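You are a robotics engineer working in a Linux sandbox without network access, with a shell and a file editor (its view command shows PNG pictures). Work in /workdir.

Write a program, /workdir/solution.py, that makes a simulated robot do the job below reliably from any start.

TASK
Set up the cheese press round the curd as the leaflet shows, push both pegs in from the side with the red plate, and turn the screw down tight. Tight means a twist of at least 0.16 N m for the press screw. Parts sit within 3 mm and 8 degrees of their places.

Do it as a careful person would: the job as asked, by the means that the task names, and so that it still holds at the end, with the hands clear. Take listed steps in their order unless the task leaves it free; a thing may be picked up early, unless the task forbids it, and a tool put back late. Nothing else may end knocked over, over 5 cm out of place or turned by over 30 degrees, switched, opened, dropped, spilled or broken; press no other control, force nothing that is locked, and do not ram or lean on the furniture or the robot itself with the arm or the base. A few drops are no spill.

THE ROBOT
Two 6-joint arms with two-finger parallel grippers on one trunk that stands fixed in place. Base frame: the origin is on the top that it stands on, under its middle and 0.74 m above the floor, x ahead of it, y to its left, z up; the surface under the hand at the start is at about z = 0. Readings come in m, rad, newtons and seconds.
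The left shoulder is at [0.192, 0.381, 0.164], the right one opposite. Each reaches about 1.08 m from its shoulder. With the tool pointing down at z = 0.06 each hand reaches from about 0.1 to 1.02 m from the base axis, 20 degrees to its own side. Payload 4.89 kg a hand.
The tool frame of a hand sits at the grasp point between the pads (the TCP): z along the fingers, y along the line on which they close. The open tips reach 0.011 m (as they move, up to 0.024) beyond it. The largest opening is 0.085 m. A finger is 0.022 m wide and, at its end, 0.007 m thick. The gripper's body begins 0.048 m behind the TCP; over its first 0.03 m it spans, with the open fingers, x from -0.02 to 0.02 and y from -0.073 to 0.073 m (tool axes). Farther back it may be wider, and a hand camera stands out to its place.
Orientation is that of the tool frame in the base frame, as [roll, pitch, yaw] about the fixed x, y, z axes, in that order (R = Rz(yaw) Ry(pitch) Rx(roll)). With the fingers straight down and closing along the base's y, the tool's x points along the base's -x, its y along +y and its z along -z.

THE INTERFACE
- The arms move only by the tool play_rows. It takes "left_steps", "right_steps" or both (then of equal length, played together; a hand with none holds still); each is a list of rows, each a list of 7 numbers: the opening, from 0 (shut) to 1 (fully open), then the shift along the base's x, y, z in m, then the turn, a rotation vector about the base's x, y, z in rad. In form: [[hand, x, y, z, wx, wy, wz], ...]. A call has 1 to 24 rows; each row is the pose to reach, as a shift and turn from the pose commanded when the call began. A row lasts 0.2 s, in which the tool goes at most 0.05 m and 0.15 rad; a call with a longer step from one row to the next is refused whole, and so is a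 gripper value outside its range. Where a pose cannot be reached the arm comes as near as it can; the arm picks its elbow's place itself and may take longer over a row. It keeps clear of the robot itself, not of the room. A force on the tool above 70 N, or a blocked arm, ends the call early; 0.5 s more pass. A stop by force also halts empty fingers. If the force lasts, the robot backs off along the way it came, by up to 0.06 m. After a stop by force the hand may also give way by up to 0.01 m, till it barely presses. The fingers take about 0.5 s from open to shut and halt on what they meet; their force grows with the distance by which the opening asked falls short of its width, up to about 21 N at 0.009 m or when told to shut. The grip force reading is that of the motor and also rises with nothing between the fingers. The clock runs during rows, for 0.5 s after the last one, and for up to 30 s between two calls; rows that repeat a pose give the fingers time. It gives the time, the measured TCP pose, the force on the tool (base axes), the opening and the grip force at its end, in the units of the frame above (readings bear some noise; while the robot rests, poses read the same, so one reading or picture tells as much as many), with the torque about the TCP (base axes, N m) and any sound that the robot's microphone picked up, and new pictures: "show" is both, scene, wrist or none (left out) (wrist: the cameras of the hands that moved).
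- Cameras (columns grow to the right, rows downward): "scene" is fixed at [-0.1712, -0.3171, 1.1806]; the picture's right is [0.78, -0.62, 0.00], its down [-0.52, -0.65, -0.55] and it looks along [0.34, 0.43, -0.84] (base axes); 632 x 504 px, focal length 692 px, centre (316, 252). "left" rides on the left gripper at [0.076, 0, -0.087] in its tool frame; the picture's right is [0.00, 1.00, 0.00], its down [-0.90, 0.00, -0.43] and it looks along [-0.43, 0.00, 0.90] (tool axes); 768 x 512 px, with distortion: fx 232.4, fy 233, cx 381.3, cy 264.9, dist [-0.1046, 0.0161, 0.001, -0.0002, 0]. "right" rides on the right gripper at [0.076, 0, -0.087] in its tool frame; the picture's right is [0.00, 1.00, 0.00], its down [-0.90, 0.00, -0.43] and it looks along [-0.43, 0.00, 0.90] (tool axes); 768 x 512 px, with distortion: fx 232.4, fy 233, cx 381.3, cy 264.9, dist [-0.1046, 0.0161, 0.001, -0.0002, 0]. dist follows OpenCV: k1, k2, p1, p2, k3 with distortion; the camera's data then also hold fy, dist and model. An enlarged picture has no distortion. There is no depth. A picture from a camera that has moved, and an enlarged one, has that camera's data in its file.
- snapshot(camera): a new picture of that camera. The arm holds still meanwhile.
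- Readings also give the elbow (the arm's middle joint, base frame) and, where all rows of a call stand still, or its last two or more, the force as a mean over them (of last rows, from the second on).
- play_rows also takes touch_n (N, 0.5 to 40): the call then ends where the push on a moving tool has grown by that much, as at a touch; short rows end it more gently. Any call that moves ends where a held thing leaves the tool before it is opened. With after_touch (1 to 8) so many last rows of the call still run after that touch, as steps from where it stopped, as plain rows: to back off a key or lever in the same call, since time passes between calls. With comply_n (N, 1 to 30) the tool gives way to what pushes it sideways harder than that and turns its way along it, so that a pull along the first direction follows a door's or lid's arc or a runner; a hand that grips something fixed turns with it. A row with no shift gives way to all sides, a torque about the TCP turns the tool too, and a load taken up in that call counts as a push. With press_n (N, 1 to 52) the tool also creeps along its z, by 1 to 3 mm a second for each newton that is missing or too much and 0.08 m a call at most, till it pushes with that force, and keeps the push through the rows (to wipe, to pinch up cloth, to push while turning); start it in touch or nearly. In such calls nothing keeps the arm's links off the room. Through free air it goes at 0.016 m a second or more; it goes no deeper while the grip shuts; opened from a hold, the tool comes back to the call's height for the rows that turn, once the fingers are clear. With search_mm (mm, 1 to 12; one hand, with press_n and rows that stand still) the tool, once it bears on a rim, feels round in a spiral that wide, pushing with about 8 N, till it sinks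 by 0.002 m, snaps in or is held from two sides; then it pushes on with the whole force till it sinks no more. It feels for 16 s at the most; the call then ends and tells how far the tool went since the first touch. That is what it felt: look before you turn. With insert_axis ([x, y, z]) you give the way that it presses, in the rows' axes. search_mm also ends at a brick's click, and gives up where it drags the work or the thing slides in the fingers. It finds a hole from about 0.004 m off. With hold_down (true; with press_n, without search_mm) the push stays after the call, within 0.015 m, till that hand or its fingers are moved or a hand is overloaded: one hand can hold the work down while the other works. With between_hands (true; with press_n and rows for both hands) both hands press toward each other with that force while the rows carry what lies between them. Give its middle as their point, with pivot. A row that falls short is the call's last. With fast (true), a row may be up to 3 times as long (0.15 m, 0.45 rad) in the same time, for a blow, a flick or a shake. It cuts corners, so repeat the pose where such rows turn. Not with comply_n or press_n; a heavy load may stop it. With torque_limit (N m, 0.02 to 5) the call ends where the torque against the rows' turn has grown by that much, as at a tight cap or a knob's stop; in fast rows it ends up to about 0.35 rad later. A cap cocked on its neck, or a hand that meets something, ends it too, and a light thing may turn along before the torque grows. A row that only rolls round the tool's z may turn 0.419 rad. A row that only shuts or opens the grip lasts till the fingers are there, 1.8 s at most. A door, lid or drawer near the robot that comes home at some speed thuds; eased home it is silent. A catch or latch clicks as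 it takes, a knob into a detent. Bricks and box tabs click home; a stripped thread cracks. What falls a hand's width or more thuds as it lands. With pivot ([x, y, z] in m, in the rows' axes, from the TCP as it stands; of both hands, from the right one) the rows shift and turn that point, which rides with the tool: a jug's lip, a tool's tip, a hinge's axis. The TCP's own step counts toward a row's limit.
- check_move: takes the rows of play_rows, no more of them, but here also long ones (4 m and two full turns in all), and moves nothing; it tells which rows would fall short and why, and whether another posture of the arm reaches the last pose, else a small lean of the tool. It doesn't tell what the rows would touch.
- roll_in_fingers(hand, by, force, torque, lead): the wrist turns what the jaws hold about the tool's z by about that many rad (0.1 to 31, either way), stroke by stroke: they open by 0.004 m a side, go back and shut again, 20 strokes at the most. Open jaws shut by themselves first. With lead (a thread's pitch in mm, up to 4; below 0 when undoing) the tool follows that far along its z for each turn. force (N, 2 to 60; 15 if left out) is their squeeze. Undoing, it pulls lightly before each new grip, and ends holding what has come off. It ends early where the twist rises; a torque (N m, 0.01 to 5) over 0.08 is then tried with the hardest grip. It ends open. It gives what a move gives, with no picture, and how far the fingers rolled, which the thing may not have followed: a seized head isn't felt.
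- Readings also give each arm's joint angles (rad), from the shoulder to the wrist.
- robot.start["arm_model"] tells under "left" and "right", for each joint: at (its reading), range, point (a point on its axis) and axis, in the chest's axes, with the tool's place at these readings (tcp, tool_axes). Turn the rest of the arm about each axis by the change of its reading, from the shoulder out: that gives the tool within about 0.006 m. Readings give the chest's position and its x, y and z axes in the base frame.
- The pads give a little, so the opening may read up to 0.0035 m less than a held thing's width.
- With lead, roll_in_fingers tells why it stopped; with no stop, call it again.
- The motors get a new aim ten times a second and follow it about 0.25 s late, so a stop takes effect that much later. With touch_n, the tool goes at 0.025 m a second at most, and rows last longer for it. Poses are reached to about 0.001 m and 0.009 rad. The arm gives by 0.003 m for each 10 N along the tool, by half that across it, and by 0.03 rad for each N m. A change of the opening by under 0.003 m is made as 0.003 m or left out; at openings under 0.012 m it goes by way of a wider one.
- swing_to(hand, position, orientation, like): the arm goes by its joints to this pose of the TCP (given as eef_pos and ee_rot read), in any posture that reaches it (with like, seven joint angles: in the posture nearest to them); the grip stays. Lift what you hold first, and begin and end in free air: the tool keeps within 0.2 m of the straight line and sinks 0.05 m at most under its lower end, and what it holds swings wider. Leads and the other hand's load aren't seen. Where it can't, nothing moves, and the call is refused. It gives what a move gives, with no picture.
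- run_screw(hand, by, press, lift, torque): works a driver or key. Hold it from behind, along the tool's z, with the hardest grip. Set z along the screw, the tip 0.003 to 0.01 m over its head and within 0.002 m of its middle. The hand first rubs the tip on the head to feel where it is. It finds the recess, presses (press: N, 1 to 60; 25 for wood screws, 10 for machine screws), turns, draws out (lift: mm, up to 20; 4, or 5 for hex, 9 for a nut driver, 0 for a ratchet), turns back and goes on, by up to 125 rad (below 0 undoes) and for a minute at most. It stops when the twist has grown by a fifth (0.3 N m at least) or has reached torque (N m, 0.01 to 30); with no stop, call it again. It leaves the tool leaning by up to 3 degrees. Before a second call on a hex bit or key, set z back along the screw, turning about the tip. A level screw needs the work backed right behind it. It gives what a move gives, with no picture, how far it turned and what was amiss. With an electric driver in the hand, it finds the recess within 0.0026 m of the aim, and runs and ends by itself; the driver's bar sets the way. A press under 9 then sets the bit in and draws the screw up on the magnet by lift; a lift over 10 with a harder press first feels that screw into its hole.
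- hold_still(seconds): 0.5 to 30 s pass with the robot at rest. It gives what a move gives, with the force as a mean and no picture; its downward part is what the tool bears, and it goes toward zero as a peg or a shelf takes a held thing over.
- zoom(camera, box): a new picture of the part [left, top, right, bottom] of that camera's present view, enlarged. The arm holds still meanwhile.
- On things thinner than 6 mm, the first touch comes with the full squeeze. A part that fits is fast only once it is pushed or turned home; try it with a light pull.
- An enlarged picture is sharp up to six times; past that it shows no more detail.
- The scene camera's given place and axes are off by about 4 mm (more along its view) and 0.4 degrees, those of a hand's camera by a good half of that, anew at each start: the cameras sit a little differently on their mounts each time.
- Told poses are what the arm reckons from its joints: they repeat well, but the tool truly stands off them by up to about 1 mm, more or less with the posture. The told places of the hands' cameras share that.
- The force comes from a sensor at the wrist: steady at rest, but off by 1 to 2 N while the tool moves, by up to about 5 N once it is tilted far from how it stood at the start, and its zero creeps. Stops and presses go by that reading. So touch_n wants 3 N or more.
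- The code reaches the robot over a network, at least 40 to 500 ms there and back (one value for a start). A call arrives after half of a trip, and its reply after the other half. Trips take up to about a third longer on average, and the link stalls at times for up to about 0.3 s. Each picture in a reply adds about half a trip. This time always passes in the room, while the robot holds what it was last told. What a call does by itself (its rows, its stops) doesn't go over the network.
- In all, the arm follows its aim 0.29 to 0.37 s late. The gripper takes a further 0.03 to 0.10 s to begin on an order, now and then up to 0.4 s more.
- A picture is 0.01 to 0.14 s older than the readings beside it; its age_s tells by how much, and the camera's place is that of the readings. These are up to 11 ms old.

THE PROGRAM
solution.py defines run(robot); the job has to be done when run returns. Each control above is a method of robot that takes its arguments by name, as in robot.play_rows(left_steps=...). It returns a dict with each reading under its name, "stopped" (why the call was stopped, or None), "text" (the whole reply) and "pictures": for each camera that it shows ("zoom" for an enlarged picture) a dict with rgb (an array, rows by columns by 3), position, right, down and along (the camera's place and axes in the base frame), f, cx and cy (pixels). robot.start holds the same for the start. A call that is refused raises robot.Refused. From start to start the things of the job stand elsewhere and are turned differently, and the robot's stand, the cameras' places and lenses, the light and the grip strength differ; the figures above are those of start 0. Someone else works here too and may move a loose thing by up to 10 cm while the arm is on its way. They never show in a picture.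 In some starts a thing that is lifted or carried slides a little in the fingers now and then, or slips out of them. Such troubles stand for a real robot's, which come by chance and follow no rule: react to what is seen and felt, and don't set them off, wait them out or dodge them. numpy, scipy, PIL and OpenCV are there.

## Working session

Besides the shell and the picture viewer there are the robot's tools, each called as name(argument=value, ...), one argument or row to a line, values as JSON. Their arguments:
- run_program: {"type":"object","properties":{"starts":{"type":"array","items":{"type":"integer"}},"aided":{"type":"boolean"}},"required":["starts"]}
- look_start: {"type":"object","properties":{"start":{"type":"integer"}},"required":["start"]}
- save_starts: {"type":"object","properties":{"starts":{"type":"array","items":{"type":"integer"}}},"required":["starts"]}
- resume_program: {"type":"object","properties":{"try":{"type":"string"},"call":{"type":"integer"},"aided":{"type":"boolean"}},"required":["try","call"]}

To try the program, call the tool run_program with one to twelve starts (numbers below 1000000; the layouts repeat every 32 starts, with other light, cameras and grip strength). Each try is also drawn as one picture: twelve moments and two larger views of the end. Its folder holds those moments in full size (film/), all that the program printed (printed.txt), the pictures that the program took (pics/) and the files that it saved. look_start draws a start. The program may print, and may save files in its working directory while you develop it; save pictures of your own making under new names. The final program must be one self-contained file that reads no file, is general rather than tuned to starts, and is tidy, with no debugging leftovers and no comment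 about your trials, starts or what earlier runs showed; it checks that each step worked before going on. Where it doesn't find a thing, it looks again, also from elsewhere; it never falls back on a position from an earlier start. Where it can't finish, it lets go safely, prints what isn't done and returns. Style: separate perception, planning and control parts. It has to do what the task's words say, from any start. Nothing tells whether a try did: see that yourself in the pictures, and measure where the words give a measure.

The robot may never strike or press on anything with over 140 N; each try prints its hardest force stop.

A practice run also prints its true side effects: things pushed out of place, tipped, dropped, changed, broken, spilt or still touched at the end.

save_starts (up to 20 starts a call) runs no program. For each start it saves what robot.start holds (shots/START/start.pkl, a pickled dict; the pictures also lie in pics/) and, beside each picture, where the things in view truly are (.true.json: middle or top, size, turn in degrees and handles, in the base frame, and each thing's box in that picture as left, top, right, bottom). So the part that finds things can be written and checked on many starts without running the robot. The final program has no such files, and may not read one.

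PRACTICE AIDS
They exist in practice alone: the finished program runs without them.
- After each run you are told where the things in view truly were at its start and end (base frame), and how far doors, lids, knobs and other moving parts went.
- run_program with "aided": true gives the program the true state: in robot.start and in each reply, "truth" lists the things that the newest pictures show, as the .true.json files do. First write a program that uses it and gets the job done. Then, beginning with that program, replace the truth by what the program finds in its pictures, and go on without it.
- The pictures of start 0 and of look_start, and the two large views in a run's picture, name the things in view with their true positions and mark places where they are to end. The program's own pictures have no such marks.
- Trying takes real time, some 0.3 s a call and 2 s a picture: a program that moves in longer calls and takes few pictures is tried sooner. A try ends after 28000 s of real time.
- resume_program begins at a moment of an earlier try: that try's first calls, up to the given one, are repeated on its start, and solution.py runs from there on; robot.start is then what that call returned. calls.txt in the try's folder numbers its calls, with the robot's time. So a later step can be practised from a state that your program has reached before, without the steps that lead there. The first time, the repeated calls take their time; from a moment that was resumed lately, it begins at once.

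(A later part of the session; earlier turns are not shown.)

```bash
cd /workdir && cat src/40_scene.py
```

```text
# ======================================================================================
# Perception: what is known of the table
# ======================================================================================

OPEN_PADS = Body([Block((-0.011, 0.04255, -0.027), (0.011, 0.04915, 0.0104), place=turn(Z, a)) for a in (0, np.pi)],
                 spacing=1.5 * MM)


class Thing:
    """A thing of a known kind. T is its pose, or None while it is in a hand or its whereabouts are unknown.

    A part that sits in the press is `fitted`; `side` then tells the two posts and the two pegs apart."""

    def __init__(self, kind):
        self.kind, self.body = kind, BODIES[kind]
        self.T, self.held, self.fitted, self.side = None, False, False, 0

    @property
    def middle(self):
        return apply(self.T, self.body.middle)

    @property
    def corners(self):
        return corners_of(self.body, self.T)


class Scene:
    """The kit's parts, the other known things, and a map of whatever else stands on the table.

    The map draws things some millimetres too large; `trim` of that is taken off when a part can't be had otherwise."""

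    LOW, HIGH, CELL = np.array([-0.1, -0.95, 0.0]), np.array([0.7, 0.9, 0.4]), 0.005

    # The wall beyond the table, the table's length, and the edge of the open door as seen from the table's left end.
    WALL, LENGTH, DOOR = 0.715, 1.92, frame((-0.06, 0.1, 0), Z, (0.369, 0.929, 0))

    def __init__(self, bases):
        self.parts = [Thing(kind) for kind in KIT]
        self.bystanders = [Thing(kind) for kind in BYSTANDERS]
        self.base = self.parts[0]
        self.bases, self.stand = bases, stand_capsules(bases)
        self.left_edge = 0.45
        self.heights = self.clutter = None
        self.trim = 0.0

    def known(self, ignore=()):
        return [thing for thing in self.parts + self.bystanders if thing.T is not None and thing not in ignore]

    def scenery(self, ignore=()):
        return [(thing.body, thing.T) for thing in self.known(ignore)]

    def of_kind(self, *kinds):
        return [thing for thing in self.parts + self.bystanders if thing.kind in kinds]

    def missing(self):
        return [part for part in self.parts if part.T is None and not part.held]

    def loose(self):
        return [part for part in self.parts[1:] if part.T is not None and not part.fitted]

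    def fitted(self, kind, side=0):
        return next((part for part in self.parts if part.fitted and part.kind == kind and part.side == side), None)

    def press(self):
        return [self.base] + [part for part in self.parts if part.fitted]

    def move_press(self, T):
        """Puts the base at a new pose, together with all that sits on it."""
        change = T @ inverse(self.base.T)
        for part in self.press():
            part.T = change @ part.T

    def distance_to_room(self, points):
        """How far points are from the walls, the curtain at the table's right end, and the door and its handle at its left."""
        x, y, z = points.T
        along, behind, _ = apply(inverse(shift(self.left_edge * Y) @ self.DOOR), points).T
        right = y - self.left_edge + self.LENGTH
        curtain, door = beyond(x + 0.08, right - 0.17), beyond(-along - 0.025, -behind - 0.01)
        return np.min([self.WALL - x, right, curtain, door, beyond(0.03 - along, -behind - 0.075, z - 0.3)], 0)

    def distance(self, points, within, ignore=()):
        """How far points are from all things and from the room; a lower bound beyond `within`."""
        flat = points.reshape(-1, 3)
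        within = np.broadcast_to(within, points.shape[:-1]).ravel()
        free = self.distance_to_room(flat)
        low = np.flatnonzero(flat[:, 2] < 0.29 + within)
        if self.clutter is not None:
            cells = (flat[low] - self.LOW) / self.CELL
            free[low] = np.minimum(free[low], ndimage.map_coordinates(self.clutter, cells.T, order=1, mode="nearest") + self.trim)
        for thing in self.known(ignore):
            offset = flat[low] - thing.middle
            near = low[np.einsum("ij,ij->i", offset, offset) < (thing.body.radius + within[low]) ** 2]
            if len(near):
                free[near] = np.minimum(free[near], thing.body.depth(apply(inverse(thing.T), flat[near]), within[near]))
        return free.reshape(points.shape[:-1])

    # ---- finding things anew

    def find(self, things, views, least, low=LOW, high=HIGH, propped=False):
        """Looks in the views for those of the things whose whereabouts are unknown."""
        things = [thing for thing in things if thing.T is None and not thing.held]
        kinds = [thing.kind for thing in things]
        for sighting in find_things(views, kinds, self.known(), low[:2], high[:2], least, propped) if things else ():
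            next(thing for thing in things if thing.kind == sighting.kind and thing.T is None).T = sighting.T

    def take_stock(self, views):
        """Finds all things in views of the whole table: first the plainest, which serve to align the cameras."""
        for thing in self.known():
            thing.T = None
        self.find(self.of_kind("base", "hoop", "dish", "drainer", "holder", "saucer"), views, 0.58)
        landmarks = {thing: resting_guess(thing.kind, thing.T) for thing in self.known()}
        if len(landmarks) > 2:
            fit_edges(list(landmarks.values()), views, (), (5 * MM, 2.5 * MM, 1.5 * MM), list({view.camera for view in views}))
        for thing, guess in landmarks.items():
            thing.T = guess.T
        self.find(self.of_kind("leaflet", "beam", "base"), views, 0.55)
        for least in (0.65, 0.52):
            self.find(self.parts + self.bystanders, views, least)
        self.map_rest(views)

    def face_base(self, views):
        """Turns the base's pose so that the red plate is on its -y side; tells whether the views leave no doubt of that."""
        poses = [self.base.T, self.base.T @ turn(Z, np.pi)]
        red = [red_plate_seen(T, views, self.scenery([self.base])) for T in poses]
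        self.base.T = poses[int(np.argmax(red))]
        return max(red) > 0.6 + 4 * min(red)

    def map_rest(self, views):
        """Maps the table's left edge and all that is not among the known things."""
        self.left_edge, heights = map_table(views, self.known(), self.LOW[:2], self.HIGH[:2], self.CELL)
        self.set_clutter(heights, self.known())

    def footprint(self, thing):
        """A mask of the table's cells that a thing covers."""
        covered = np.zeros(np.round((self.HIGH - self.LOW)[:2] / self.CELL).astype(int), np.uint8)
        cells = np.round((apply(thing.T, skin_of(thing.kind)[0]) - self.LOW) / self.CELL).astype(np.int32)
        return cv2.fillConvexPoly(covered, cv2.convexHull(cells[:, [1, 0]].copy()), 1) > 0

    def set_clutter(self, heights, explained):
        """Takes heights over the table's cells as obstacles, except at the things that explain them."""
        covered = np.any([heights < 0] + [self.footprint(thing) for thing in explained], 0)
        self.heights = np.where(ndimage.binary_dilation(covered, iterations=3), 0, heights)
        levels = np.arange(0, self.HIGH[2], self.CELL, np.float32)
        squared = np.ones((*heights.shape, len(levels)), np.float32)
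        for z in levels[levels < self.heights.max()]:
            beside = (ndimage.distance_transform_edt(self.heights <= z) * self.CELL).astype(np.float32)
            np.minimum(squared, beside[..., None] ** 2 + np.maximum(levels - z, 0) ** 2, out=squared)
        self.clutter = np.sqrt(squared) - self.CELL / 2

    # ---- keeping known things up to date

    def refit(self, thing, views, spread=0.01, give=1.0, load=(), least=DOUBTFUL):
        """Fits a thing from its last pose, keeps the result if it is believable, and gives its score."""
        give *= 6 if leans(thing.kind, thing.T) and not thing.fitted else 1
        scenery = self.scenery([thing]) + list(load)

        def tried(poses):
            return [settle(thing.kind, T, views, scenery, spread, give) for T in poses]

        sighting = track(thing.kind, thing.T, views, scenery, spread, give)
        if thing.kind in ("peg", "screw") and thing.fitted:
            sighting = unless_bettered(sighting, tried(thing.T @ shift(k * 0.005 * Z) for k in range(-5, 5) if k))
        if thing.kind == "screw":
            sighting = unless_bettered(sighting, tried(sighting.T @ tipped(degrees, Z) for degrees in (15, 30, 45)))
        score = max(sighting.score, sighting.support - 0.3)
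        if score > least:
            if thing is self.base:
                self.move_press(sighting.T)
            thing.T = sighting.T
        return score

    def relocate(self, thing, views):
        """Looks for a loose thing at and near its last pose; tells whether it was found."""
        scenery, middle = self.scenery([thing]), thing.middle[:2]
        best = best_of([polish(settle(thing.kind, thing.T, views, scenery), views, scenery)]
                       + find_things(views, [thing.kind], self.known([thing]), middle - 0.25, middle + 0.25, DOUBTFUL))
        if best.score > DOUBTFUL:
            thing.T = best.T
        return best.score > DOUBTFUL

    def press_stands(self, views, load):
        """Whether the views plainly show the press at its last pose: by its beam if that is on, or else by its base."""
        beam = self.fitted("beam")
        return (beam is not None and self.refit(beam, views, 0.0015, 0.5, load, SURE) > SURE
                or self.refit(self.base, views, 0.003, load=load, least=0.85) > 0.85)

    def relocate_press(self, views, load=()):
        """Looks for the base, with all that sits on it, at and near its last pose; tells whether it was found."""
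        last, others = self.base.T, self.known(self.press())
        riders = [(part.body, inverse(last) @ part.T) for part in self.press()[1:]]
        layers = Layers(views, [unexplained(view, others) for view in views], last[:2, 3] - 0.3, last[:2, 3] + 0.3)

        def fit(T, *spreads):
            for spread in spreads:
                scenery = self.scenery(self.press()) + list(load) + [(body, T @ rider) for body, rider in riders]
                sighting = track("base", T, views, scenery, spread)
                T = sighting.T
            return sighting

        starts = [T if T[:3, 0] @ last[:3, 0] > 0 else T @ turn(Z, np.pi)
                  for _, T, *_ in candidates(layers, "base", rests_of("base")[0], 4)]
        best = unless_bettered(fit(last, 0.003), [fit(T, 0.01, 0.003) for T in [last] + starts])
        if best.score > DOUBTFUL:
            self.move_press(best.T)
        return best.score > DOUBTFUL

    def calibrate(self, camera, carrier, views):
        """Fits a camera's mount to views of the base and of the open pads; tells whether the result is sound."""
        before = camera.correction
        base = resting_guess("base", self.base.T)
        pads = Guess(OPEN_PADS, np.eye(4), [0.4 * MM, 0.1 * MM, 0.5 * MM, 0.002, 0.002, 0.002], np.eye(4), carrier)
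        fit_edges([base, pads], views, self.scenery([self.base]), (6 * MM, 3 * MM, 1.5 * MM, MM, 0.6 * MM), [camera])
        if base.support < SURE:
            camera.correction = before
            return False
        self.move_press(base.T)
        camera.calibrated = True
        return True

    def review(self, views, low=LOW, high=HIGH):
        """Brings up to date what fresh views show of a region: things may have been moved, knocked or dropped."""
        exact = [view for view in views if view.camera.calibrated] or views

        def showing(thing, among):
            near = nearest_views(among, thing.kind, thing.T, self.scenery([thing]), 4)
            return near if len(near) > 1 and np.all((thing.middle > low) & (thing.middle < high)) else []

        def colours_agree(thing, near, least):
            return colour_match(thing.kind, thing.T, near, self.scenery([thing])) > least

        near = showing(self.base, exact)
        if near and self.refit(self.base, near, 0.003, least=SURE) < SURE:
            self.relocate_press(exact)
        for part in self.press()[:0:-1]:
            near = showing(part, exact)
            if not near or part.kind in ("drainer", "curd", "follower") and part is not self.press()[-1]:
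                continue
            if part.kind in ("beam", "peg", "screw"):
                self.refit(part, near, 0.002, 3 if part.kind == "screw" else 0.5)
            if not colours_agree(part, near, 0.25) and track(part.kind, part.T, near, self.scenery([part]), MM).support < 0.45:
                part.T, part.fitted = None, False
        doubted = {}
        for thing in self.known(self.press()):
            near = showing(thing, views)
            if near and self.refit(thing, near) < 0.6:
                doubted[thing] = thing.T if colours_agree(thing, near, 0.5) else None
                thing.T = None
        for least, propped in ((0.65, False), (0.6, True), (0.52, False)):
            self.find(self.missing() + [thing for thing in doubted if thing in self.bystanders], views, least, low, high, propped)
        for thing, T in doubted.items():
            if thing.T is None and T is not None and all(overlap(Sighting(thing.kind, T), o) < 0.1 for o in self.known()):
                thing.T = T
        if self.heights is not None:
            self.set_clutter(self.heights, [thing for thing in self.known() if np.mean(self.heights[self.footprint(thing)] > 0) > 0.5])
```

```bash
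cd /workdir && cat src/55_places.py src/70_looking.py
```

```text
# ======================================================================================
# Planning: where the parts belong
# ======================================================================================

Place = namedtuple("Place", "T way entry side")
Place.__doc__ = "A part's goal pose, and the way it moves into it and from how far; `side` is None for a spot on the table."

Fit = namedtuple("Fit", "entry play slack pushes")
Fit.__doc__ = """How a part goes in: its travel (mm), the room for opening the fingers (mm), how far short of home it
may be let go (mm), and the pushes to try on it (N)."""

FITS = {"dish": Fit(10, 3.7, 2, (4,)), "drainer": Fit(10, 1.7, 2, (4, 7)), "curd": Fit(18, 4, 3, ()),
        "hoop": Fit(41, 4, 2, (4, 7)), "follower": Fit(21, 4, 2.5, (4,)), "block": Fit(17, 4, 2.5, (4, 7)),
        "post": Fit(29, 8, 2, (4, 9, 16)), "beam": Fit(53, 6, 2, (4, 8, 14)), "peg": Fit(42, 4, 22, (5,)),
        "screw": Fit(50, 4, 24, (4, 8))}

# For each part on the press's axis: the part that centres it, and its height over that part in millimetres.
STACK = {"dish": ("base", 36), "drainer": ("dish", 3.8), "curd": ("drainer", 5), "hoop": ("drainer", 5),
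         "follower": ("hoop", 36), "block": ("follower", 21.3), "screw": ("beam", -16.3)}


def supports_of(scene, kind, side):
    """The parts besides the base that settle where a part has to go."""
    if kind == "peg":
        return [scene.fitted("post", side), scene.fitted("beam")]
    return [] if kind in ("dish", "post", "beam") else [scene.fitted(STACK[kind][0])]


def place_of(scene, kind, side=0):
    """Where a part belongs in the press as it stands."""
    base, supports, way = scene.base.T, supports_of(scene, kind, side), -Z
    if kind == "post":
        T = base @ shift(side * POST_SPAN, 0, BASE_TOP - POST_FOOT)
    elif kind == "beam":
        T = base @ shift((BASE_TOP - POST_FOOT + POST_SHOULDER) * Z)
    elif kind == "peg":
        post, beam = supports
        hole, way = apply(post.T, POST_HOLE * Z), unit(beam.T[:3, 1] * [1, 1, 0])
        to_beam_side = (apply(beam.T, [side * POST_SPAN, -BEAM_SIDE, 0]) - hole) @ way
        T = frame(hole + (to_beam_side + PEG_SHAFT) * way, -way, base[:3, 0])
    else:
        T = frame(apply(supports[0].T if supports else base, STACK[kind][1] * MM * Z), Z, base[:3, 0])
    return Place(T, way, FITS[kind].entry * MM, side)


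def turned_like(place, kind, T):
    """A place in which the part is turned as much like the pose T as its symmetry allows."""
    P = max(place.T @ symmetries(kind), key=lambda P: np.sum(P[:3, :3] * T[:3, :3]))
    return place._replace(T=P if kind in FOLDS else frame(P[:3, 3], P[:3, 2], T[:3, 0]))


def open_places(scene, kind):
    return [place_of(scene, kind, side) for side in ((-1, 1) if KIT.count(kind) > 1 else (0,)) if not scene.fitted(kind, side)]


def next_kind(scene):
    """The kind of part that the leaflet calls for next, or None once all are in."""
    return next((kind for kind in KIT[1:] if not all(part.fitted for part in scene.of_kind(kind))), None)


def misfit(kind, T, place):
    """How a part at the pose T stands off a place: short of home along the way in, across that way, and in angle."""
    middle = BODIES[kind].middle
    offset = apply(place.T, middle) - apply(T, middle)
    short = offset @ place.way
    axes = (2, 0) if kind in FOLDS else (2,)
    angle = max(angle_between(T[:3, a] * (np.sign(T[:3, a] @ place.T[:3, a]) if a == 0 or kind in REVERSIBLE else 1),
                              place.T[:3, a]) for a in axes)
    return short, np.linalg.norm(offset - short * place.way), angle


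def seat(scene, part):
    """Books a part as fitted if it sits in one of its open places; tells whether it does."""
    kind = part.kind
    for place in open_places(scene, kind):
        short, across, angle = misfit(kind, part.T, place)
        if (-(0.014 if kind == "screw" else 6 * MM) < short < (FITS[kind].slack + 0.5) * MM
                and across < (1.6 * MM if kind in ("dish", "curd") else 2.5 * MM) and angle < np.radians(6)):
            if kind not in ("peg", "screw"):
                aside = (part.middle - apply(place.T, part.body.middle)) * [1, 1, 0]
                part.T = shift(aside * (kind in STACK)) @ place.T
            part.fitted, part.side = True, place.side
            return True
    return False


def table_poses(kind):
    """The poses in which a part may be let go on the table; from a tilted one, follower and beam sink upright."""
    rests = rests_of(kind)
    if kind in ("follower", "beam"):
        return [rests[0], set_down(kind, tipped(42)), rests[1]]
    return rests[1:2] if kind in ("peg", "screw") else rests


def table_places(scene, thing, near):
    """Places on the bare table where a thing could be set down, the roomiest and nearest first."""
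    spots = np.array(list(itertools.product(np.arange(0.1, 0.52, 0.02), np.arange(-0.5, scene.left_edge - 0.08, 0.02), [0.01])))
    room = np.min([scene.distance(spots, 0.25, [thing])] + [capsule.depth(spots) - 0.03 for capsule in scene.stand], 0)
    merit = np.minimum(room, thing.body.radius + 0.06) - 0.1 * np.linalg.norm(spots - near * [1, 1, 0], axis=1)
    merit -= np.maximum(0.29 - np.min([np.linalg.norm((spots - base)[:, :2], axis=1) for base in scene.bases], 0), 0)
    for _ in range(6):
        spot = spots[np.argmax(merit)]
        merit[np.linalg.norm(spots - spot, axis=1) < 0.09] = -1
        for rest in table_poses(thing.kind):
            for yaw in np.arange(1 if abs(rest[2, 2]) > 0.99 and thing.kind not in FOLDS else 8) * 3 * np.pi / 4:
                T = shift(*spot[:2], 0) @ turn(Z, yaw) @ rest
                if scene.distance(apply(T, skin_of(thing.kind)[0][::5]), 0.03, [thing]).min() > 0.015:
                    yield Place(T, -Z, 0.008, None)
# ======================================================================================
# Control: moving the cameras to look
# ======================================================================================

# Postures from which an arm's camera covers its half of the table: pan, the wrist's reach, and the hand's pitch.
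SURVEY = ((0.85, 0.27, 0.0), (0.5, 0.38, 0.1), (0.15, 0.44, 0.15), (0.15, 0.2, 0.0), (-0.45, 0.4, 0.15),
          (-0.75, 0.17, 0.0), (-1.35, 0.24, 0.0))
SECOND_SURVEY = ((0.7, 0.4, 0.3), (0.55, 0.15, -0.3), (0.3, 0.3, -0.4), (-0.15, 0.42, -0.1), (-0.3, 0.25, -0.4),
                 (-0.9, 0.35, -0.2), (-1.25, 0.17, -0.4))


def facing(direction, yaw):
    """The tool's orientation in which its camera sees along a direction, clear of the fingers."""
    return frame((0, 0, 0), direction, [np.cos(yaw), np.sin(yaw), 0]) @ turn(X, -0.33) @ inverse(CAMERA_MOUNT)


def travel_to_any(arm, tools):
    """Goes to the first of the poses that the arm can take with room to spare; tells whether there was one."""
    tools = np.array(tools)
    q = arm.kinematics.solve(tools)
    out_from_column = np.linalg.norm((arm.kinematics.chain(q)["knuckle"] - arm.kinematics.base)[:, :2], axis=1)
    easy = (arm.mover(arm.gap, arm.load).room(q) > 0.012) & (np.abs(q[:, 0]) < 1.7) & (out_from_column > 0.22)
    return any(arm.travel(T) for T in tools[easy][:3])


def go_to_viewpoint(arm, target, far, tilt, azimuth, yaw=0.0):
    """Goes to see a target from about this side; the angles count from the direction in which the arm reaches."""
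    heading = np.arctan2(*(target - arm.kinematics.base)[1::-1])
    ahead, wanted = apply(turn(Z, heading), X), apply(turn(Z, heading + azimuth) @ turn(Y, tilt), Z)
    return travel_to_any(arm, [
        shift(target + (far + more) * unit(wanted + lean * ahead)) @ facing(-wanted - lean * ahead, heading - np.pi / 2 + yaw + twist)
        for lean, more, twist in itertools.product((0, -0.4, 0.4, -0.8), (0, 0.07), (0, -0.6, 0.6, -1.3, 1.3))])


def look_at_shoulder(arm, pan):
    """Views of the table round the arm's column, where its shoulder will swing, taken with the first joint at `pan`."""
    kinematics, views = arm.kinematics, []
    for far in (0.42, 0.22):
        chain = {name: v[0] for name, v in kinematics.chain(kinematics.from_polar(np.array([[pan, far, 0.45, 0, 0, 0]]))).items()}
        sight = kinematics.base * [1, 1, 0] + 0.2 * chain["side"] + 0.08 * chain["link"] - chain["knuckle"]
        turns = [facing(sight, np.arctan2(chain["link"][1], chain["link"][0]) + yaw) for yaw in (-1.57, -0.8, -2.4)]
        if travel_to_any(arm, [pose(R[:3, :3], chain["knuckle"] + kinematics.hand * R[:3, 2]) for R in turns]):
            views.append(arm.look())
    return views


def survey_with(arm, postures):
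    kinematics, views = arm.kinematics, []
    for pan, far, pitch in postures:
        if any(arm.travel(kinematics.forward(kinematics.from_polar(np.array([[pan, far + more, 0.42, 0, 0, pan]]))[0])
                          @ turn(Y, pitch - 1.5 * more)) for more in (0, 0.08, 0.16)):
            views.append(arm.look())
    return views


def survey(rig, postures):
    """Views of the whole table."""
    views = []
    for arm in sorted(rig.arms, key=lambda arm: -arm.joints[0]):
        arm.other.park()
        views += survey_with(arm, postures[::1 if arm.joints[0] > -0.3 else -1])
    return views


def first_survey(rig):
    """Views of the whole table, taken so that no shoulder swings before standing posts have been looked for."""
    scene, views = rig.scene, [arm.look() for arm in rig.arms]
    pans = {arm: arm.joints[0] for arm in rig.arms}
    early = views + [view for arm in rig.arms for view in look_at_shoulder(arm, pans[arm])]
    scene.find(scene.of_kind("post"), early, 0.45)
    for arm in sorted(rig.arms, key=lambda arm: -pans[arm]):
        arm.other.park()
        for pan in np.arange(pans[arm] + 0.7, 0.6, 0.7):
            early += look_at_shoulder(arm, pan)
            scene.find(scene.of_kind("post"), early, 0.45)
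        views += survey_with(arm, SURVEY)
    return views


def look_round(rig, spot, radius=0.2):
    """Views of a spot and what lies round it, from several sides."""
    spot, views = np.array([*spot[:2], min(spot[2], 0.1)]), []
    points = spot + radius * np.array([X, -X, Y, -Y])
    for arm in sorted(rig.arms, key=lambda arm: abs(np.linalg.norm(spot - arm.kinematics.base) - 0.45) - arm.camera.calibrated):
        if len(views) < 3:
            arm.other.park()
            for tilt, azimuth in ((0.5, 1.6), (0.0, 0.0), (0.5, -1.6), (0.45, np.pi)):
                if go_to_viewpoint(arm, spot, 0.38, tilt, azimuth):
                    views.append(arm.look(points))
    return views


def look_again(rig, spot):
    """Brings the scene up to date round a spot, and over the whole table if a part is then missing."""
    scene = rig.scene
    views = look_round(rig, spot)
    scene.review(views, np.maximum(spot - [0.3, 0.3, 1], scene.LOW), np.minimum(spot + [0.3, 0.3, 1], scene.HIGH))
    if scene.missing():
        search_table(rig, views)


def search_table(rig, views):
    """Looks over the whole table, twice if need be, for what is missing; `views` are still valid ones."""
    for postures in (SURVEY, SECOND_SURVEY):
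        views = views + survey(rig, postures)
        rig.scene.review(views)
        if not rig.scene.missing():
            break
    rig.scene.map_rest(views)


def calibrate(arm):
    """Finds how the arm's camera truly sits, from views of its finger pads and of the base; gives those of the base."""
    scene = arm.rig.scene
    if not arm.can_face(scene.base.middle):
        return []
    arm.other.park()
    arm.grip(FULL_GAP)
    for _ in range(2):
        views = []
        for far, tilt, azimuth, yaw in ((0.27, 0.05, 0, 1.5), (0.3, 0.55, -1.6, 0), (0.3, 0.55, 1.6, 0), (0.27, 0.05, 0, -1.5)):
            if go_to_viewpoint(arm, scene.base.middle, far, tilt, azimuth, yaw):
                views.append(arm.look(scene.base.corners, 0.012))
        pads = arm.look(corners_of(OPEN_PADS, arm.tool), 0.003)
        pads.screens = []
        if len(views) < 2 or scene.calibrate(arm.camera, arm.name, views + [pads]):
            return views
        look_again(arm.rig, scene.base.middle)
    return []


def find_red_plate(rig):
    """Looks at the base's long sides till it is plain which of them bears the red plate."""
    scene, views = rig.scene, []
    for tilt, arm in itertools.product((0.8, 0.45), sorted(rig.arms, key=lambda arm: -arm.joints[0])):
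        arm.other.park()
        reach = scene.base.middle - arm.kinematics.base
        for side in (-1, 1):
            outward = side * scene.base.T[:3, 1]
            azimuth = np.arctan2(np.cross(reach, outward)[2], reach @ outward)
            if go_to_viewpoint(arm, scene.base.middle, 0.3, tilt, azimuth):
                views.append(arm.look(scene.base.corners, 0.012))
        if views and scene.refit(scene.base, views, 0.003) < SURE:
            raise Trouble("the base is not where it was seen", scene.base.middle)
        if scene.face_base(views):
            return
    raise Trouble("the red plate was not seen on the base", scene.base.middle)


def explore(rig):
    """Finds the kit and all else on the table, and calibrates the cameras."""
    scene, views = rig.scene, first_survey(rig)
    scene.take_stock(views)
    if scene.missing():
        views += survey(rig, SECOND_SURVEY)
        scene.take_stock(views)
    if scene.base.T is None:
        raise Unfinished("the base was not found")
    scene.face_base(views)
    if not scene.face_base([view for arm in sorted(rig.arms, key=lambda arm: -arm.joints[0]) for view in calibrate(arm)]):
        find_red_plate(rig)
    for thing in scene.known([scene.base]):
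        scene.refit(thing, nearest_views(views, thing.kind, thing.T, scene.scenery([thing])), 0.004)
```

```bash
cd /workdir && cat src/60_arm.py; cat dev/sum.sh; cat dev/spy.py
```

```text
# ======================================================================================
# Control: the arms
# ======================================================================================


class Trouble(Exception):
    """A step did not go as planned; `where` is the spot that wants a new look."""

    def __init__(self, what, where=None):
        super().__init__(what)
        self.where = where


class OutOfReach(Trouble):
    """The robot would not take an arm where it was asked to go."""


class Slipped(Trouble):
    """A part has left the hand."""


class Unfinished(Exception):
    """The job can't be brought to its end."""


class Arm:
    """One arm with its gripper and camera. `aim` is the pose that its last command leads to."""

    # Angles of the first joint that take the arm out of the other one's way, the best first.
    PARKING = (-1.0, -1.3, -0.7, -0.4, -0.1, 0.2, 0.6)
    PARKING_FAR_OUT = (-2.15, -1.9, -1.6, -1.3, 0.3, 0.6)

    def __init__(self, rig, name):
        self.rig, self.name = rig, name
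        self.kinematics = Kinematics(rig.state["arm_model"][name], rig.state["chest position"])
        self.camera = Camera(rig.state["pictures"][name])
        self.aim, self.opening = self.tool, FULL_GAP
        self.load, self.first_hold = None, None
        self.planned_parking, self.missed = None, []

    def reading(self, what):
        return np.array(self.rig.state[f"{self.name}_{what}"], float)

    @property
    def tool(self):
        return pose(Rotation.from_euler("xyz", self.reading("ee_rot")).as_matrix(), self.reading("eef_pos"))

    @property
    def joints(self):
        limits = self.kinematics.limits
        return np.clip(self.reading("joint angles")[Kinematics.JOINTS], limits[:, 0] + 1e-3, limits[:, 1] - 1e-3)

    @property
    def gap(self):
        return float(self.reading("finger_gap"))

    @property
    def other(self):
        return next(arm for arm in self.rig.arms if arm is not self)

    def capsules(self, q=None):
        """The links and the hand's bulk as capsules."""
        q = self.joints if q is None else q
        T = self.kinematics.forward(q)
        hand = [((0, 0, -0.15), (0, 0, -0.1), 0.043), ((0, -0.045, -0.07), (0, 0.045, -0.07), 0.03),
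                ((0, -0.04, -0.01), (0, 0.04, -0.01), 0.03), ((-0.04, 0, -0.1), (0.085, 0, -0.1), 0.028)]
        rods = arm_capsules(self.kinematics, q) + [(apply(T, a), apply(T, b), r) for a, b, r in hand]
        return [Capsule(*rod, OTHER_BERTH) for rod in rods]

    def mover(self, gap, load, ignore=()):
        """This arm in the scene, with the other one where it stands or is about to be parked."""
        return Mover(self.rig.scene, self.kinematics, gap, load, ignore, self.other.capsules(self.other.planned_parking))

    def play(self, poses, **options):
        """One call through these poses; gives why it stopped, or None."""
        rows = [[min(max(self.opening / FULL_GAP, 0.0), 1.0), *(T[:3, 3] - self.aim[:3, 3]), *rotvec_between(self.aim, T)]
                for T in poses]
        settles = len(poses) > 1 and poses[-1] is poses[-2] and distance(self.aim, poses[-1]) > 1.5 * MM
        stopped = self.rig.call("play_rows", **{f"{self.name}_steps": np.array(rows).tolist()}, **options)["stopped"]
        if not stopped and not close_to(self.tool, poses[-1], 0.012, 0.1):
            stopped = "fell short"
        self.aim = self.tool if stopped else blend(poses[-1], self.tool, 0.6 * settles)
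        return stopped

    def follow(self, legs, speed=1.0, **options):
        """Goes along legs of closely spaced poses, pausing at their ends; tells whether a touch ended it."""
        rows, last = [], self.aim
        for leg in legs:
            poses = [T for A, B in zip([last] + list(leg), leg) for T in line(A, B, 0.005 * speed, 0.02 * speed)]
            for T, after in zip(poses, poses[1:]):
                if (distance(last, after) > 0.044 * speed
                        or np.linalg.norm(rotvec_between(last, after)) > 0.135 * min(2 * speed, 1)):
                    rows.append(T)
                    last = T
            last = poses[-1]
            rows += [last, last]
        while rows:
            count = next(n for n in range(min(len(rows), 24), 0, -1)
                         if all(np.linalg.norm(rotvec_between(self.aim, T)) < 2.8 for T in rows[:n]))
            way, rows = [self.aim] + rows[:count], rows[count:]
            stopped = self.play(way[1:], **options)
            unsteady = stopped and "left the tool" in stopped
            if unsteady:
                self.grip(self.opening)
            if self.load and self.gap < 2 * MM:
                raise self.lost()
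            if stopped and "as much as was asked" in stopped:
                return True
            if unsteady:
                raise Trouble(f"the {self.name} hand's grip was unsteady")
            if stopped:
                where = self.tool[:3, 3]
                self.retrace(way)
                if stopped == "fell short":
                    raise OutOfReach(f"the {self.name} arm could not go all the way")
                raise Trouble(f"the {self.name} arm was stopped: {stopped}", where)
        return False

    def retrace(self, way):
        """Goes a few centimetres back along a way on which the arm was stopped."""
        way = way[:1] + [T for A, B in zip(way, way[1:]) for T in line(A, B, 0.01, 0.05)]
        reached = int(np.argmin([distance(T, self.aim) + 0.1 * np.linalg.norm(rotvec_between(T, self.aim)) for T in way]))
        back = way[max(reached - 5, 0):reached + 1][::-1]
        self.play((line(self.aim, back[0], 0.02, 0.1) + back[1:])[:24])

    def go(self, T, speed=1.0, **options):
        return self.follow([[T]], speed, **options)

    def lost(self):
        """Notes that the load has left the hand."""
        thing, where = self.load.thing, apply(self.tool @ self.load.T, self.load.thing.body.middle)
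        thing.held, self.load = False, None
        return Slipped(f"the {thing.kind} slipped out of the {self.name} hand", where)

    def grip(self, opening):
        """Sets the opening and waits for the fingers; a soft thing that gives way may end a call early."""
        self.opening = opening
        for _ in range(3):
            if not self.play([self.aim] * 3):
                break

    def route_to(self, T):
        q, mover = self.kinematics.solve(T), self.mover(self.gap, self.load)
        return mover.route(self.joints, q) if mover.room(q)[0] > -2 * MM else None

    def travel(self, T, speed=1.0):
        """Goes to a pose by a free route; tells whether it got there."""
        legs = self.route_to(T)
        if legs is not None:
            legs = [list(self.kinematics.chain(leg)["tool"][1:]) for leg in legs] or [[T]]
            with suppress(OutOfReach):
                self.follow(legs[:-1] + [legs[-1][:-1] + [T]], speed)
                return True
        return False

    def move_to(self, T, speed=1.0):
        if not self.travel(T, speed):
            raise OutOfReach(f"the {self.name} arm found no free route")

    @contextmanager
    def heading_for(self, T):
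        """If within this the arm does not get where it should, the pose is noted as one to avoid."""
        try:
            yield
        except OutOfReach:
            self.missed.append(T)
            raise

    def withdraw(self):
        """Backs the hand out of a tight spot, the way that gains most room without touching anything."""
        ways = [Z, -self.aim[:3, 2]] + ([(self.aim @ self.load.T)[:3, 2]] if self.load and self.load.thing.kind == "peg" else [])
        lines = slide(np.array([self.aim] * len(ways)), np.array(ways), np.linspace(0, STANDOFF, 11))
        rooms = self.mover(self.gap, self.load).room(self.kinematics.solve(lines.reshape(-1, 4, 4))).reshape(len(ways), -1)
        merit = np.where(np.cumprod(rooms > min(rooms[0, 0], 0) - 2.5 * MM, 1), np.minimum(rooms, 0.02), -1.0)
        merit += 0.05 * np.minimum(rooms.min(1, keepdims=True), 0)
        way, step = np.unravel_index(np.argmax(merit), merit.shape)
        if step:
            with suppress(OutOfReach):
                self.go(lines[way, step], 0.12, touch_n=10)

    def raised_at(self, pans):
        """A raised posture at the first of these pans to which the arm can swing, or None: a standing post may bar its shoulder."""
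        mover = Mover(self.rig.scene, self.kinematics, self.gap, self.load)
        for pan, (far, high) in itertools.product(pans, ((0.33, 0.42), (0.2, 0.45))):
            q = self.kinematics.from_polar(np.array([[pan, far, high, 0, 0, 0]]))[0]
            if mover.room(q)[0] > SCANT and mover.route(self.joints, q, (SCANT,), thorough=False) is not None:
                return q
        return None

    def can_face(self, spot):
        x, y, _ = (spot - self.kinematics.base) * self.kinematics.mirror
        return self.raised_at([np.arctan2(y, x) - 0.2]) is not None

    def parking(self, pans=PARKING):
        """The best posture out of the way that this arm can get to."""
        q = self.raised_at(pans)
        return self.joints if q is None else q

    def park(self, q=None):
        """Makes way for the other arm; tells whether it could."""
        q = self.parking() if q is None else q
        return np.abs(q - self.joints).max() < 0.03 or self.travel(self.kinematics.forward(q))

    def view(self, picture):
        screens = [(capsule, np.eye(4)) for capsule in self.rig.scene.stand]
        for arm in self.rig.arms:
            capsules = arm.capsules()
            screens += [(capsule, np.eye(4)) for capsule in (capsules[:4] if arm is self else capsules[:8] + capsules[10:])]
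            screens.append((gripper_body(round(arm.gap / MM)), arm.tool))
        return View(picture, self.camera, self.tool @ CAMERA_MOUNT, {arm.name: arm.tool for arm in self.rig.arms}, screens)

    def look(self, points=None, margin=0.008):
        """A view from the hand's camera: enlarged round the points, or else of all that lies clear of the fingers."""
        if points is not None:
            points = np.vstack([points + s * margin * axis for axis in np.eye(3) for s in (-1, 1)])
            points = apply(inverse(self.tool @ CAMERA_MOUNT), points)
        picture = self.rig.robot.zoom(camera=self.name, box=self.camera.box_round(points))["pictures"]["zoom"]
        if points is None:
            self.camera.learn_table(picture["rgb"])
        return self.view(picture)


class Rig:
    """The robot: its latest readings, both arms and the scene before it."""

    def __init__(self, robot):
        self.robot, self.state = robot, dict(robot.start)
        self.arms = [Arm(self, name) for name in ("left", "right")]
        self.scene = Scene([arm.kinematics.base for arm in self.arms])

    @property
    def ready_arms(self):
        """The arms whose cameras are calibrated, if there are any."""
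        return [arm for arm in self.arms if arm.camera.calibrated] or self.arms

    def call(self, control, **arguments):
        try:
            reply = getattr(self.robot, control)(**arguments)
        except self.robot.Refused as refusal:
            raise Trouble(f"a move was refused: {refusal}") from refusal
        self.state.update(reply)
        return reply

    @contextmanager
    def arms_parked(self, pans):
        """Within this, each arm is planned as if the other one had made way."""
        for arm, q in [(arm, arm.parking(pans)) for arm in self.arms]:
            arm.planned_parking = q
        try:
            yield
        finally:
            for arm in self.arms:
                arm.planned_parking = None
#!/bin/bash
# summary of a batch: dev/sum.sh 029
for d in /workdir/runs/$1_start*; do
  echo "## $(basename $d): $(tail -1 $d/log.txt | cut -c1-40) :: $(tail -1 $d/printed.txt | cut -c1-90)"
  grep -a "TROUBLE\|STOP\|SHORT\|SOUND\|search_table\|set_aside\|side None\|Traceback" $d/log.txt | grep -av "torque\|twist" | cut -c1-${2:-130}
done
# ---- development logging (never part of the final program)
import pickle, sys, time, traceback
exec(open('/workdir/dev/devkit.py').read())
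SPY = dict(n=0, truth=[], rig=None, looks=[], quiet=0)
RESUME = globals().get('RESUME')
def log(*a, **k):
    rig = SPY['rig']
    with open('log.txt', 'a') as f: print(f"[{SPY['n']} {rig.state['clock'] if rig else 0:.0f}s c{time.process_time():.0f}]", *a, file=f, **k)
class Counted:
    def __init__(self, robot): self.__dict__.update(robot=robot, Refused=robot.Refused, start=robot.start)
    def __getattr__(self, name):
        f = getattr(self.robot, name)
        def g(**kw):
            SPY['n'] += 1; r = f(**kw)
            if r.get('truth'): SPY['truth'] = r['truth']
            if r.get('stopped') and 'as much as' not in r['stopped']: log('  STOP', name, r['stopped'][:150])
            if name == 'play_rows' and 'short' in r['text']: log('  TEXT', r['text'][max(r['text'].index('short') - 30, 0):][:130].replace('\n', ' '))
            for k in r:
                if 'sound' in k or 'heard' in k: log('  SOUND', r[k])
            return r
        return g
def snap(rig):
    S = rig.scene; things = S.parts + S.bystanders
    return dict(state={k: v for k, v in rig.state.items() if k not in ('pictures', 'truth')}, edge=S.left_edge,
                things=[(t.T, t.held, t.fitted, t.side) for t in things],
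                arms=[dict(cal=a.camera.calibrated, corr=a.camera.correction, aim=a.aim, opening=a.opening, table=np.median(np.vstack(a.camera.samples), 0),
                           load=a.load and (things.index(a.load.thing), a.load.T)) for a in rig.arms])
def restore(rig, ck):
    S = rig.scene; things = S.parts + S.bystanders; S.left_edge = ck['edge']
    for t, v in zip(things, ck['things']): t.T, t.held, t.fitted, t.side = v
    for a, c in zip(rig.arms, ck['arms']):
        a.camera.correction = c['corr']; a.camera.calibrated = c.get('cal', True); a.aim = c['aim']; a.opening = c['opening']; a.camera.samples = [np.tile(c['table'], (50000, 1))]
        a.load = c['load'] and Load(things[c['load'][0]], c['load'][1])
    if ck.get('heights') is not None: S.set_clutter(ck["heights"], [])
def err(kind, T):
    c = [np.array(t['centre']) - apply(T, BODIES[kind].middle) for t in SPY['truth'] if ALL.get(t['name']) == kind]
    return 'e' + str(np.round(-min(c, key=np.linalg.norm) * 1000, 1)) if c else ''
def hook(owner, name, before=None, after=None):
    f = owner[name] if isinstance(owner, dict) else getattr(owner, name)
    def g(*a, **k):
        x = before(*a, **k) if before else None
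        r = f(*a, **k)
        if after: after(r, x, *a, **k)
        return r
    owner.__setitem__(name, g) if isinstance(owner, dict) else setattr(owner, name, g)
G = globals(); mm = lambda v: np.round(np.asarray(v) * 1000, 1)
def _look(v, x, arm, *a, **k):
    if a and a[0] is not None and not SPY['quiet'] and v.shows(v.project(a[0])).mean() < 0.95: log(f'    look covers {v.shows(v.project(a[0])).mean():.2f} f{v.lens[0,0]:.0f}')
    SPY['looks'].append(dict(n=SPY['n'], arm=arm.name, lens=v.lens, truth=SPY['truth'], **snap(arm.rig)))
    with open('looks.pkl', 'ab') as f: pickle.dump(SPY['looks'][-1], f)
hook(Arm, 'look', after=_look)
def _refit(r, T0, S, t, views, *a, **k):
    if not SPY['quiet'] or r < 0.7: log(f'    refit {t.kind} {r:.2f} v{len(views)} d{mm(t.middle - apply(T0, t.body.middle))} r{mm(np.linalg.norm(rotvec_between(T0, t.T))):.0f}', err(t.kind, t.T))
hook(Scene, 'refit', lambda S, t, *a, **k: t.T, _refit)
def _held(r, x, kind, T, tool, *a):
    m = BODIES[kind].middle; log(f'    held {kind} {r.score:.2f} d{mm((apply(r.T, m) - apply(T, m)) @ tool[:3, :3])} r{np.round(rotvec_between(T, r.T) @ tool[:3, :3] * 1000)}', err(kind, r.T))
hook(G, 'fit_held', after=_held)
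def _found(r, x, *a, **k):
    if r or not SPY['quiet']: log('    found', *[f'{s.kind} {s.score:.2f} {np.round(apply(s.T, BODIES[s.kind].middle)[:2], 2)}' for s in r], sep=' | ')
hook(G, 'find_things', after=_found)
def quiet(d): SPY['quiet'] += d
for name in ('explore', 'look_again'): hook(G, name, lambda *a: quiet(1), lambda *a: quiet(-1))
for name in ('look_again', 'search_table', 'set_aside', 'push_home', 'tighten'):
    hook(G, name, lambda *a, name=name: log('--', name, np.round(a[1], 3) if name == 'look_again' else ''))
for name in ('relocate', 'relocate_press'): hook(Scene, name, after=lambda r, x, *a, name=name, **k: log('   ', name, r))
hook(Scene, 'calibrate', after=lambda r, x, S, cam, name, views: log('  calibrate', name, r, len(views), mm(cam.correction[:3, 3]), mm(rotvec_between(np.eye(4), cam.correction))))
hook(G, 'red_plate_seen', after=lambda r, x, *a: log(f'  red {r:.2f}'))
hook(G, 'plan_step', after=lambda P, x, rig, kind, failed: log('==', kind, P and f'{P.thing.kind} {P.arm.name} cost {P.cost:.2f} g{P.grasp.cost:.2f} w{P.grasp.width*1000:.0f}/{P.grasp.gap*1000:.0f} tilt {np.degrees(np.arccos(-P.tool[2,2].clip(-1,1))):.0f} side {P.place.side} at {np.round(P.thing.middle,3)} park {P.parking[0]:.1f}'))
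def _go(r, x, arm, T, *a, **k):
    if 'touch_n' in k and (r or k['touch_n'] < 10): log(f"    go touch {k['touch_n']} -> {r} off{mm(arm.tool[:3, 3] - T[:3, 3])} F{arm.reading('force')} gap {arm.gap*1000:.1f}")
hook(Arm, 'go', after=_go)
hook(Arm, 'grip', after=lambda r, x, arm, o: o in (0, CURD_GAP) and log(f"    grip gap {arm.gap*1000:.1f} f{arm.reading('grasp_force')}"))
hook(Arm, 'play', after=lambda r, x, arm, poses, **k: (r == 'fell short' and log('  SHORT', mm(arm.tool[:3, 3] - poses[-1][:3, 3]), np.round(arm.joints, 2)),
     SPY.get('wind') and (r or abs(arm.reading('moment')[2]) > 0.07) and log(f"    wind q{arm.joints[5]:.2f} m{arm.reading('moment')[2]:.2f} gap {arm.gap*1000:.1f}")))
hook(G, 'wind', lambda *a: SPY.update(wind=1), lambda *a: SPY.update(wind=0))
hook(G, 'push_in', after=lambda r, x, arm, place, *a: log('  pushed', arm.load.thing.kind, mm(misfit(arm.load.thing.kind, arm.tool @ arm.load.T, place))))
def _seat(S, part): return [mm(misfit(part.kind, part.T, p)) for p in open_places(S, part.kind)]
hook(G, 'seat', _seat, lambda r, x, S, part: min(abs(m[0]) + m[1] for m in x) < 30 and log('  seat', part.kind, r, min(x, key=lambda m: m[1])))
hook(G, 'check_peg', after=lambda r, x, arm, peg: log('  peg gap', mm(peg_gap(arm.rig.scene, peg))))
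hook(G, 'check_screw', after=lambda r, x, arm, s: log('  screw gap', mm(screw_gap(arm.rig.scene)), err('screw', s.T)))
hook(Job, 'note', lambda job, t: (SPY.update(quiet=0), log('TROUBLE', t), 'worked out' in str(t) and log(traceback.format_exc())))
def _ck(job):
    if job.explored and not any(a.load for a in job.rig.arms):
        pickle.dump(dict(snap(job.rig), heights=job.scene.heights, doubtful=job.doubtful, tight=job.tight), open(f"ck{SPY['n']:04d}.pkl", 'wb'))
hook(Job, 'recover', _ck)
_run, _explore, _Job = run, explore, Job
def run(robot):
    r = Counted(robot)
    if RESUME:
        ck = pickle.load(open(f'/workdir/runs/{RESUME[0]}/ck{RESUME[1]:04d}.pkl', 'rb')); SPY['n'] = RESUME[1]
        r.start = {**ck['state'], **robot.start, 'pictures': pickle.load(open('/workdir/shots/0/start.pkl', 'rb'))['pictures']}
    def job_of(rig):
        SPY['rig'] = rig; job = _Job(rig)
        if RESUME: restore(rig, ck); job.doubtful, job.tight, job.explored = ck['doubtful'], ck['tight'], True
        return job
    G['Job'] = job_of
    _run(r); log('END')
```

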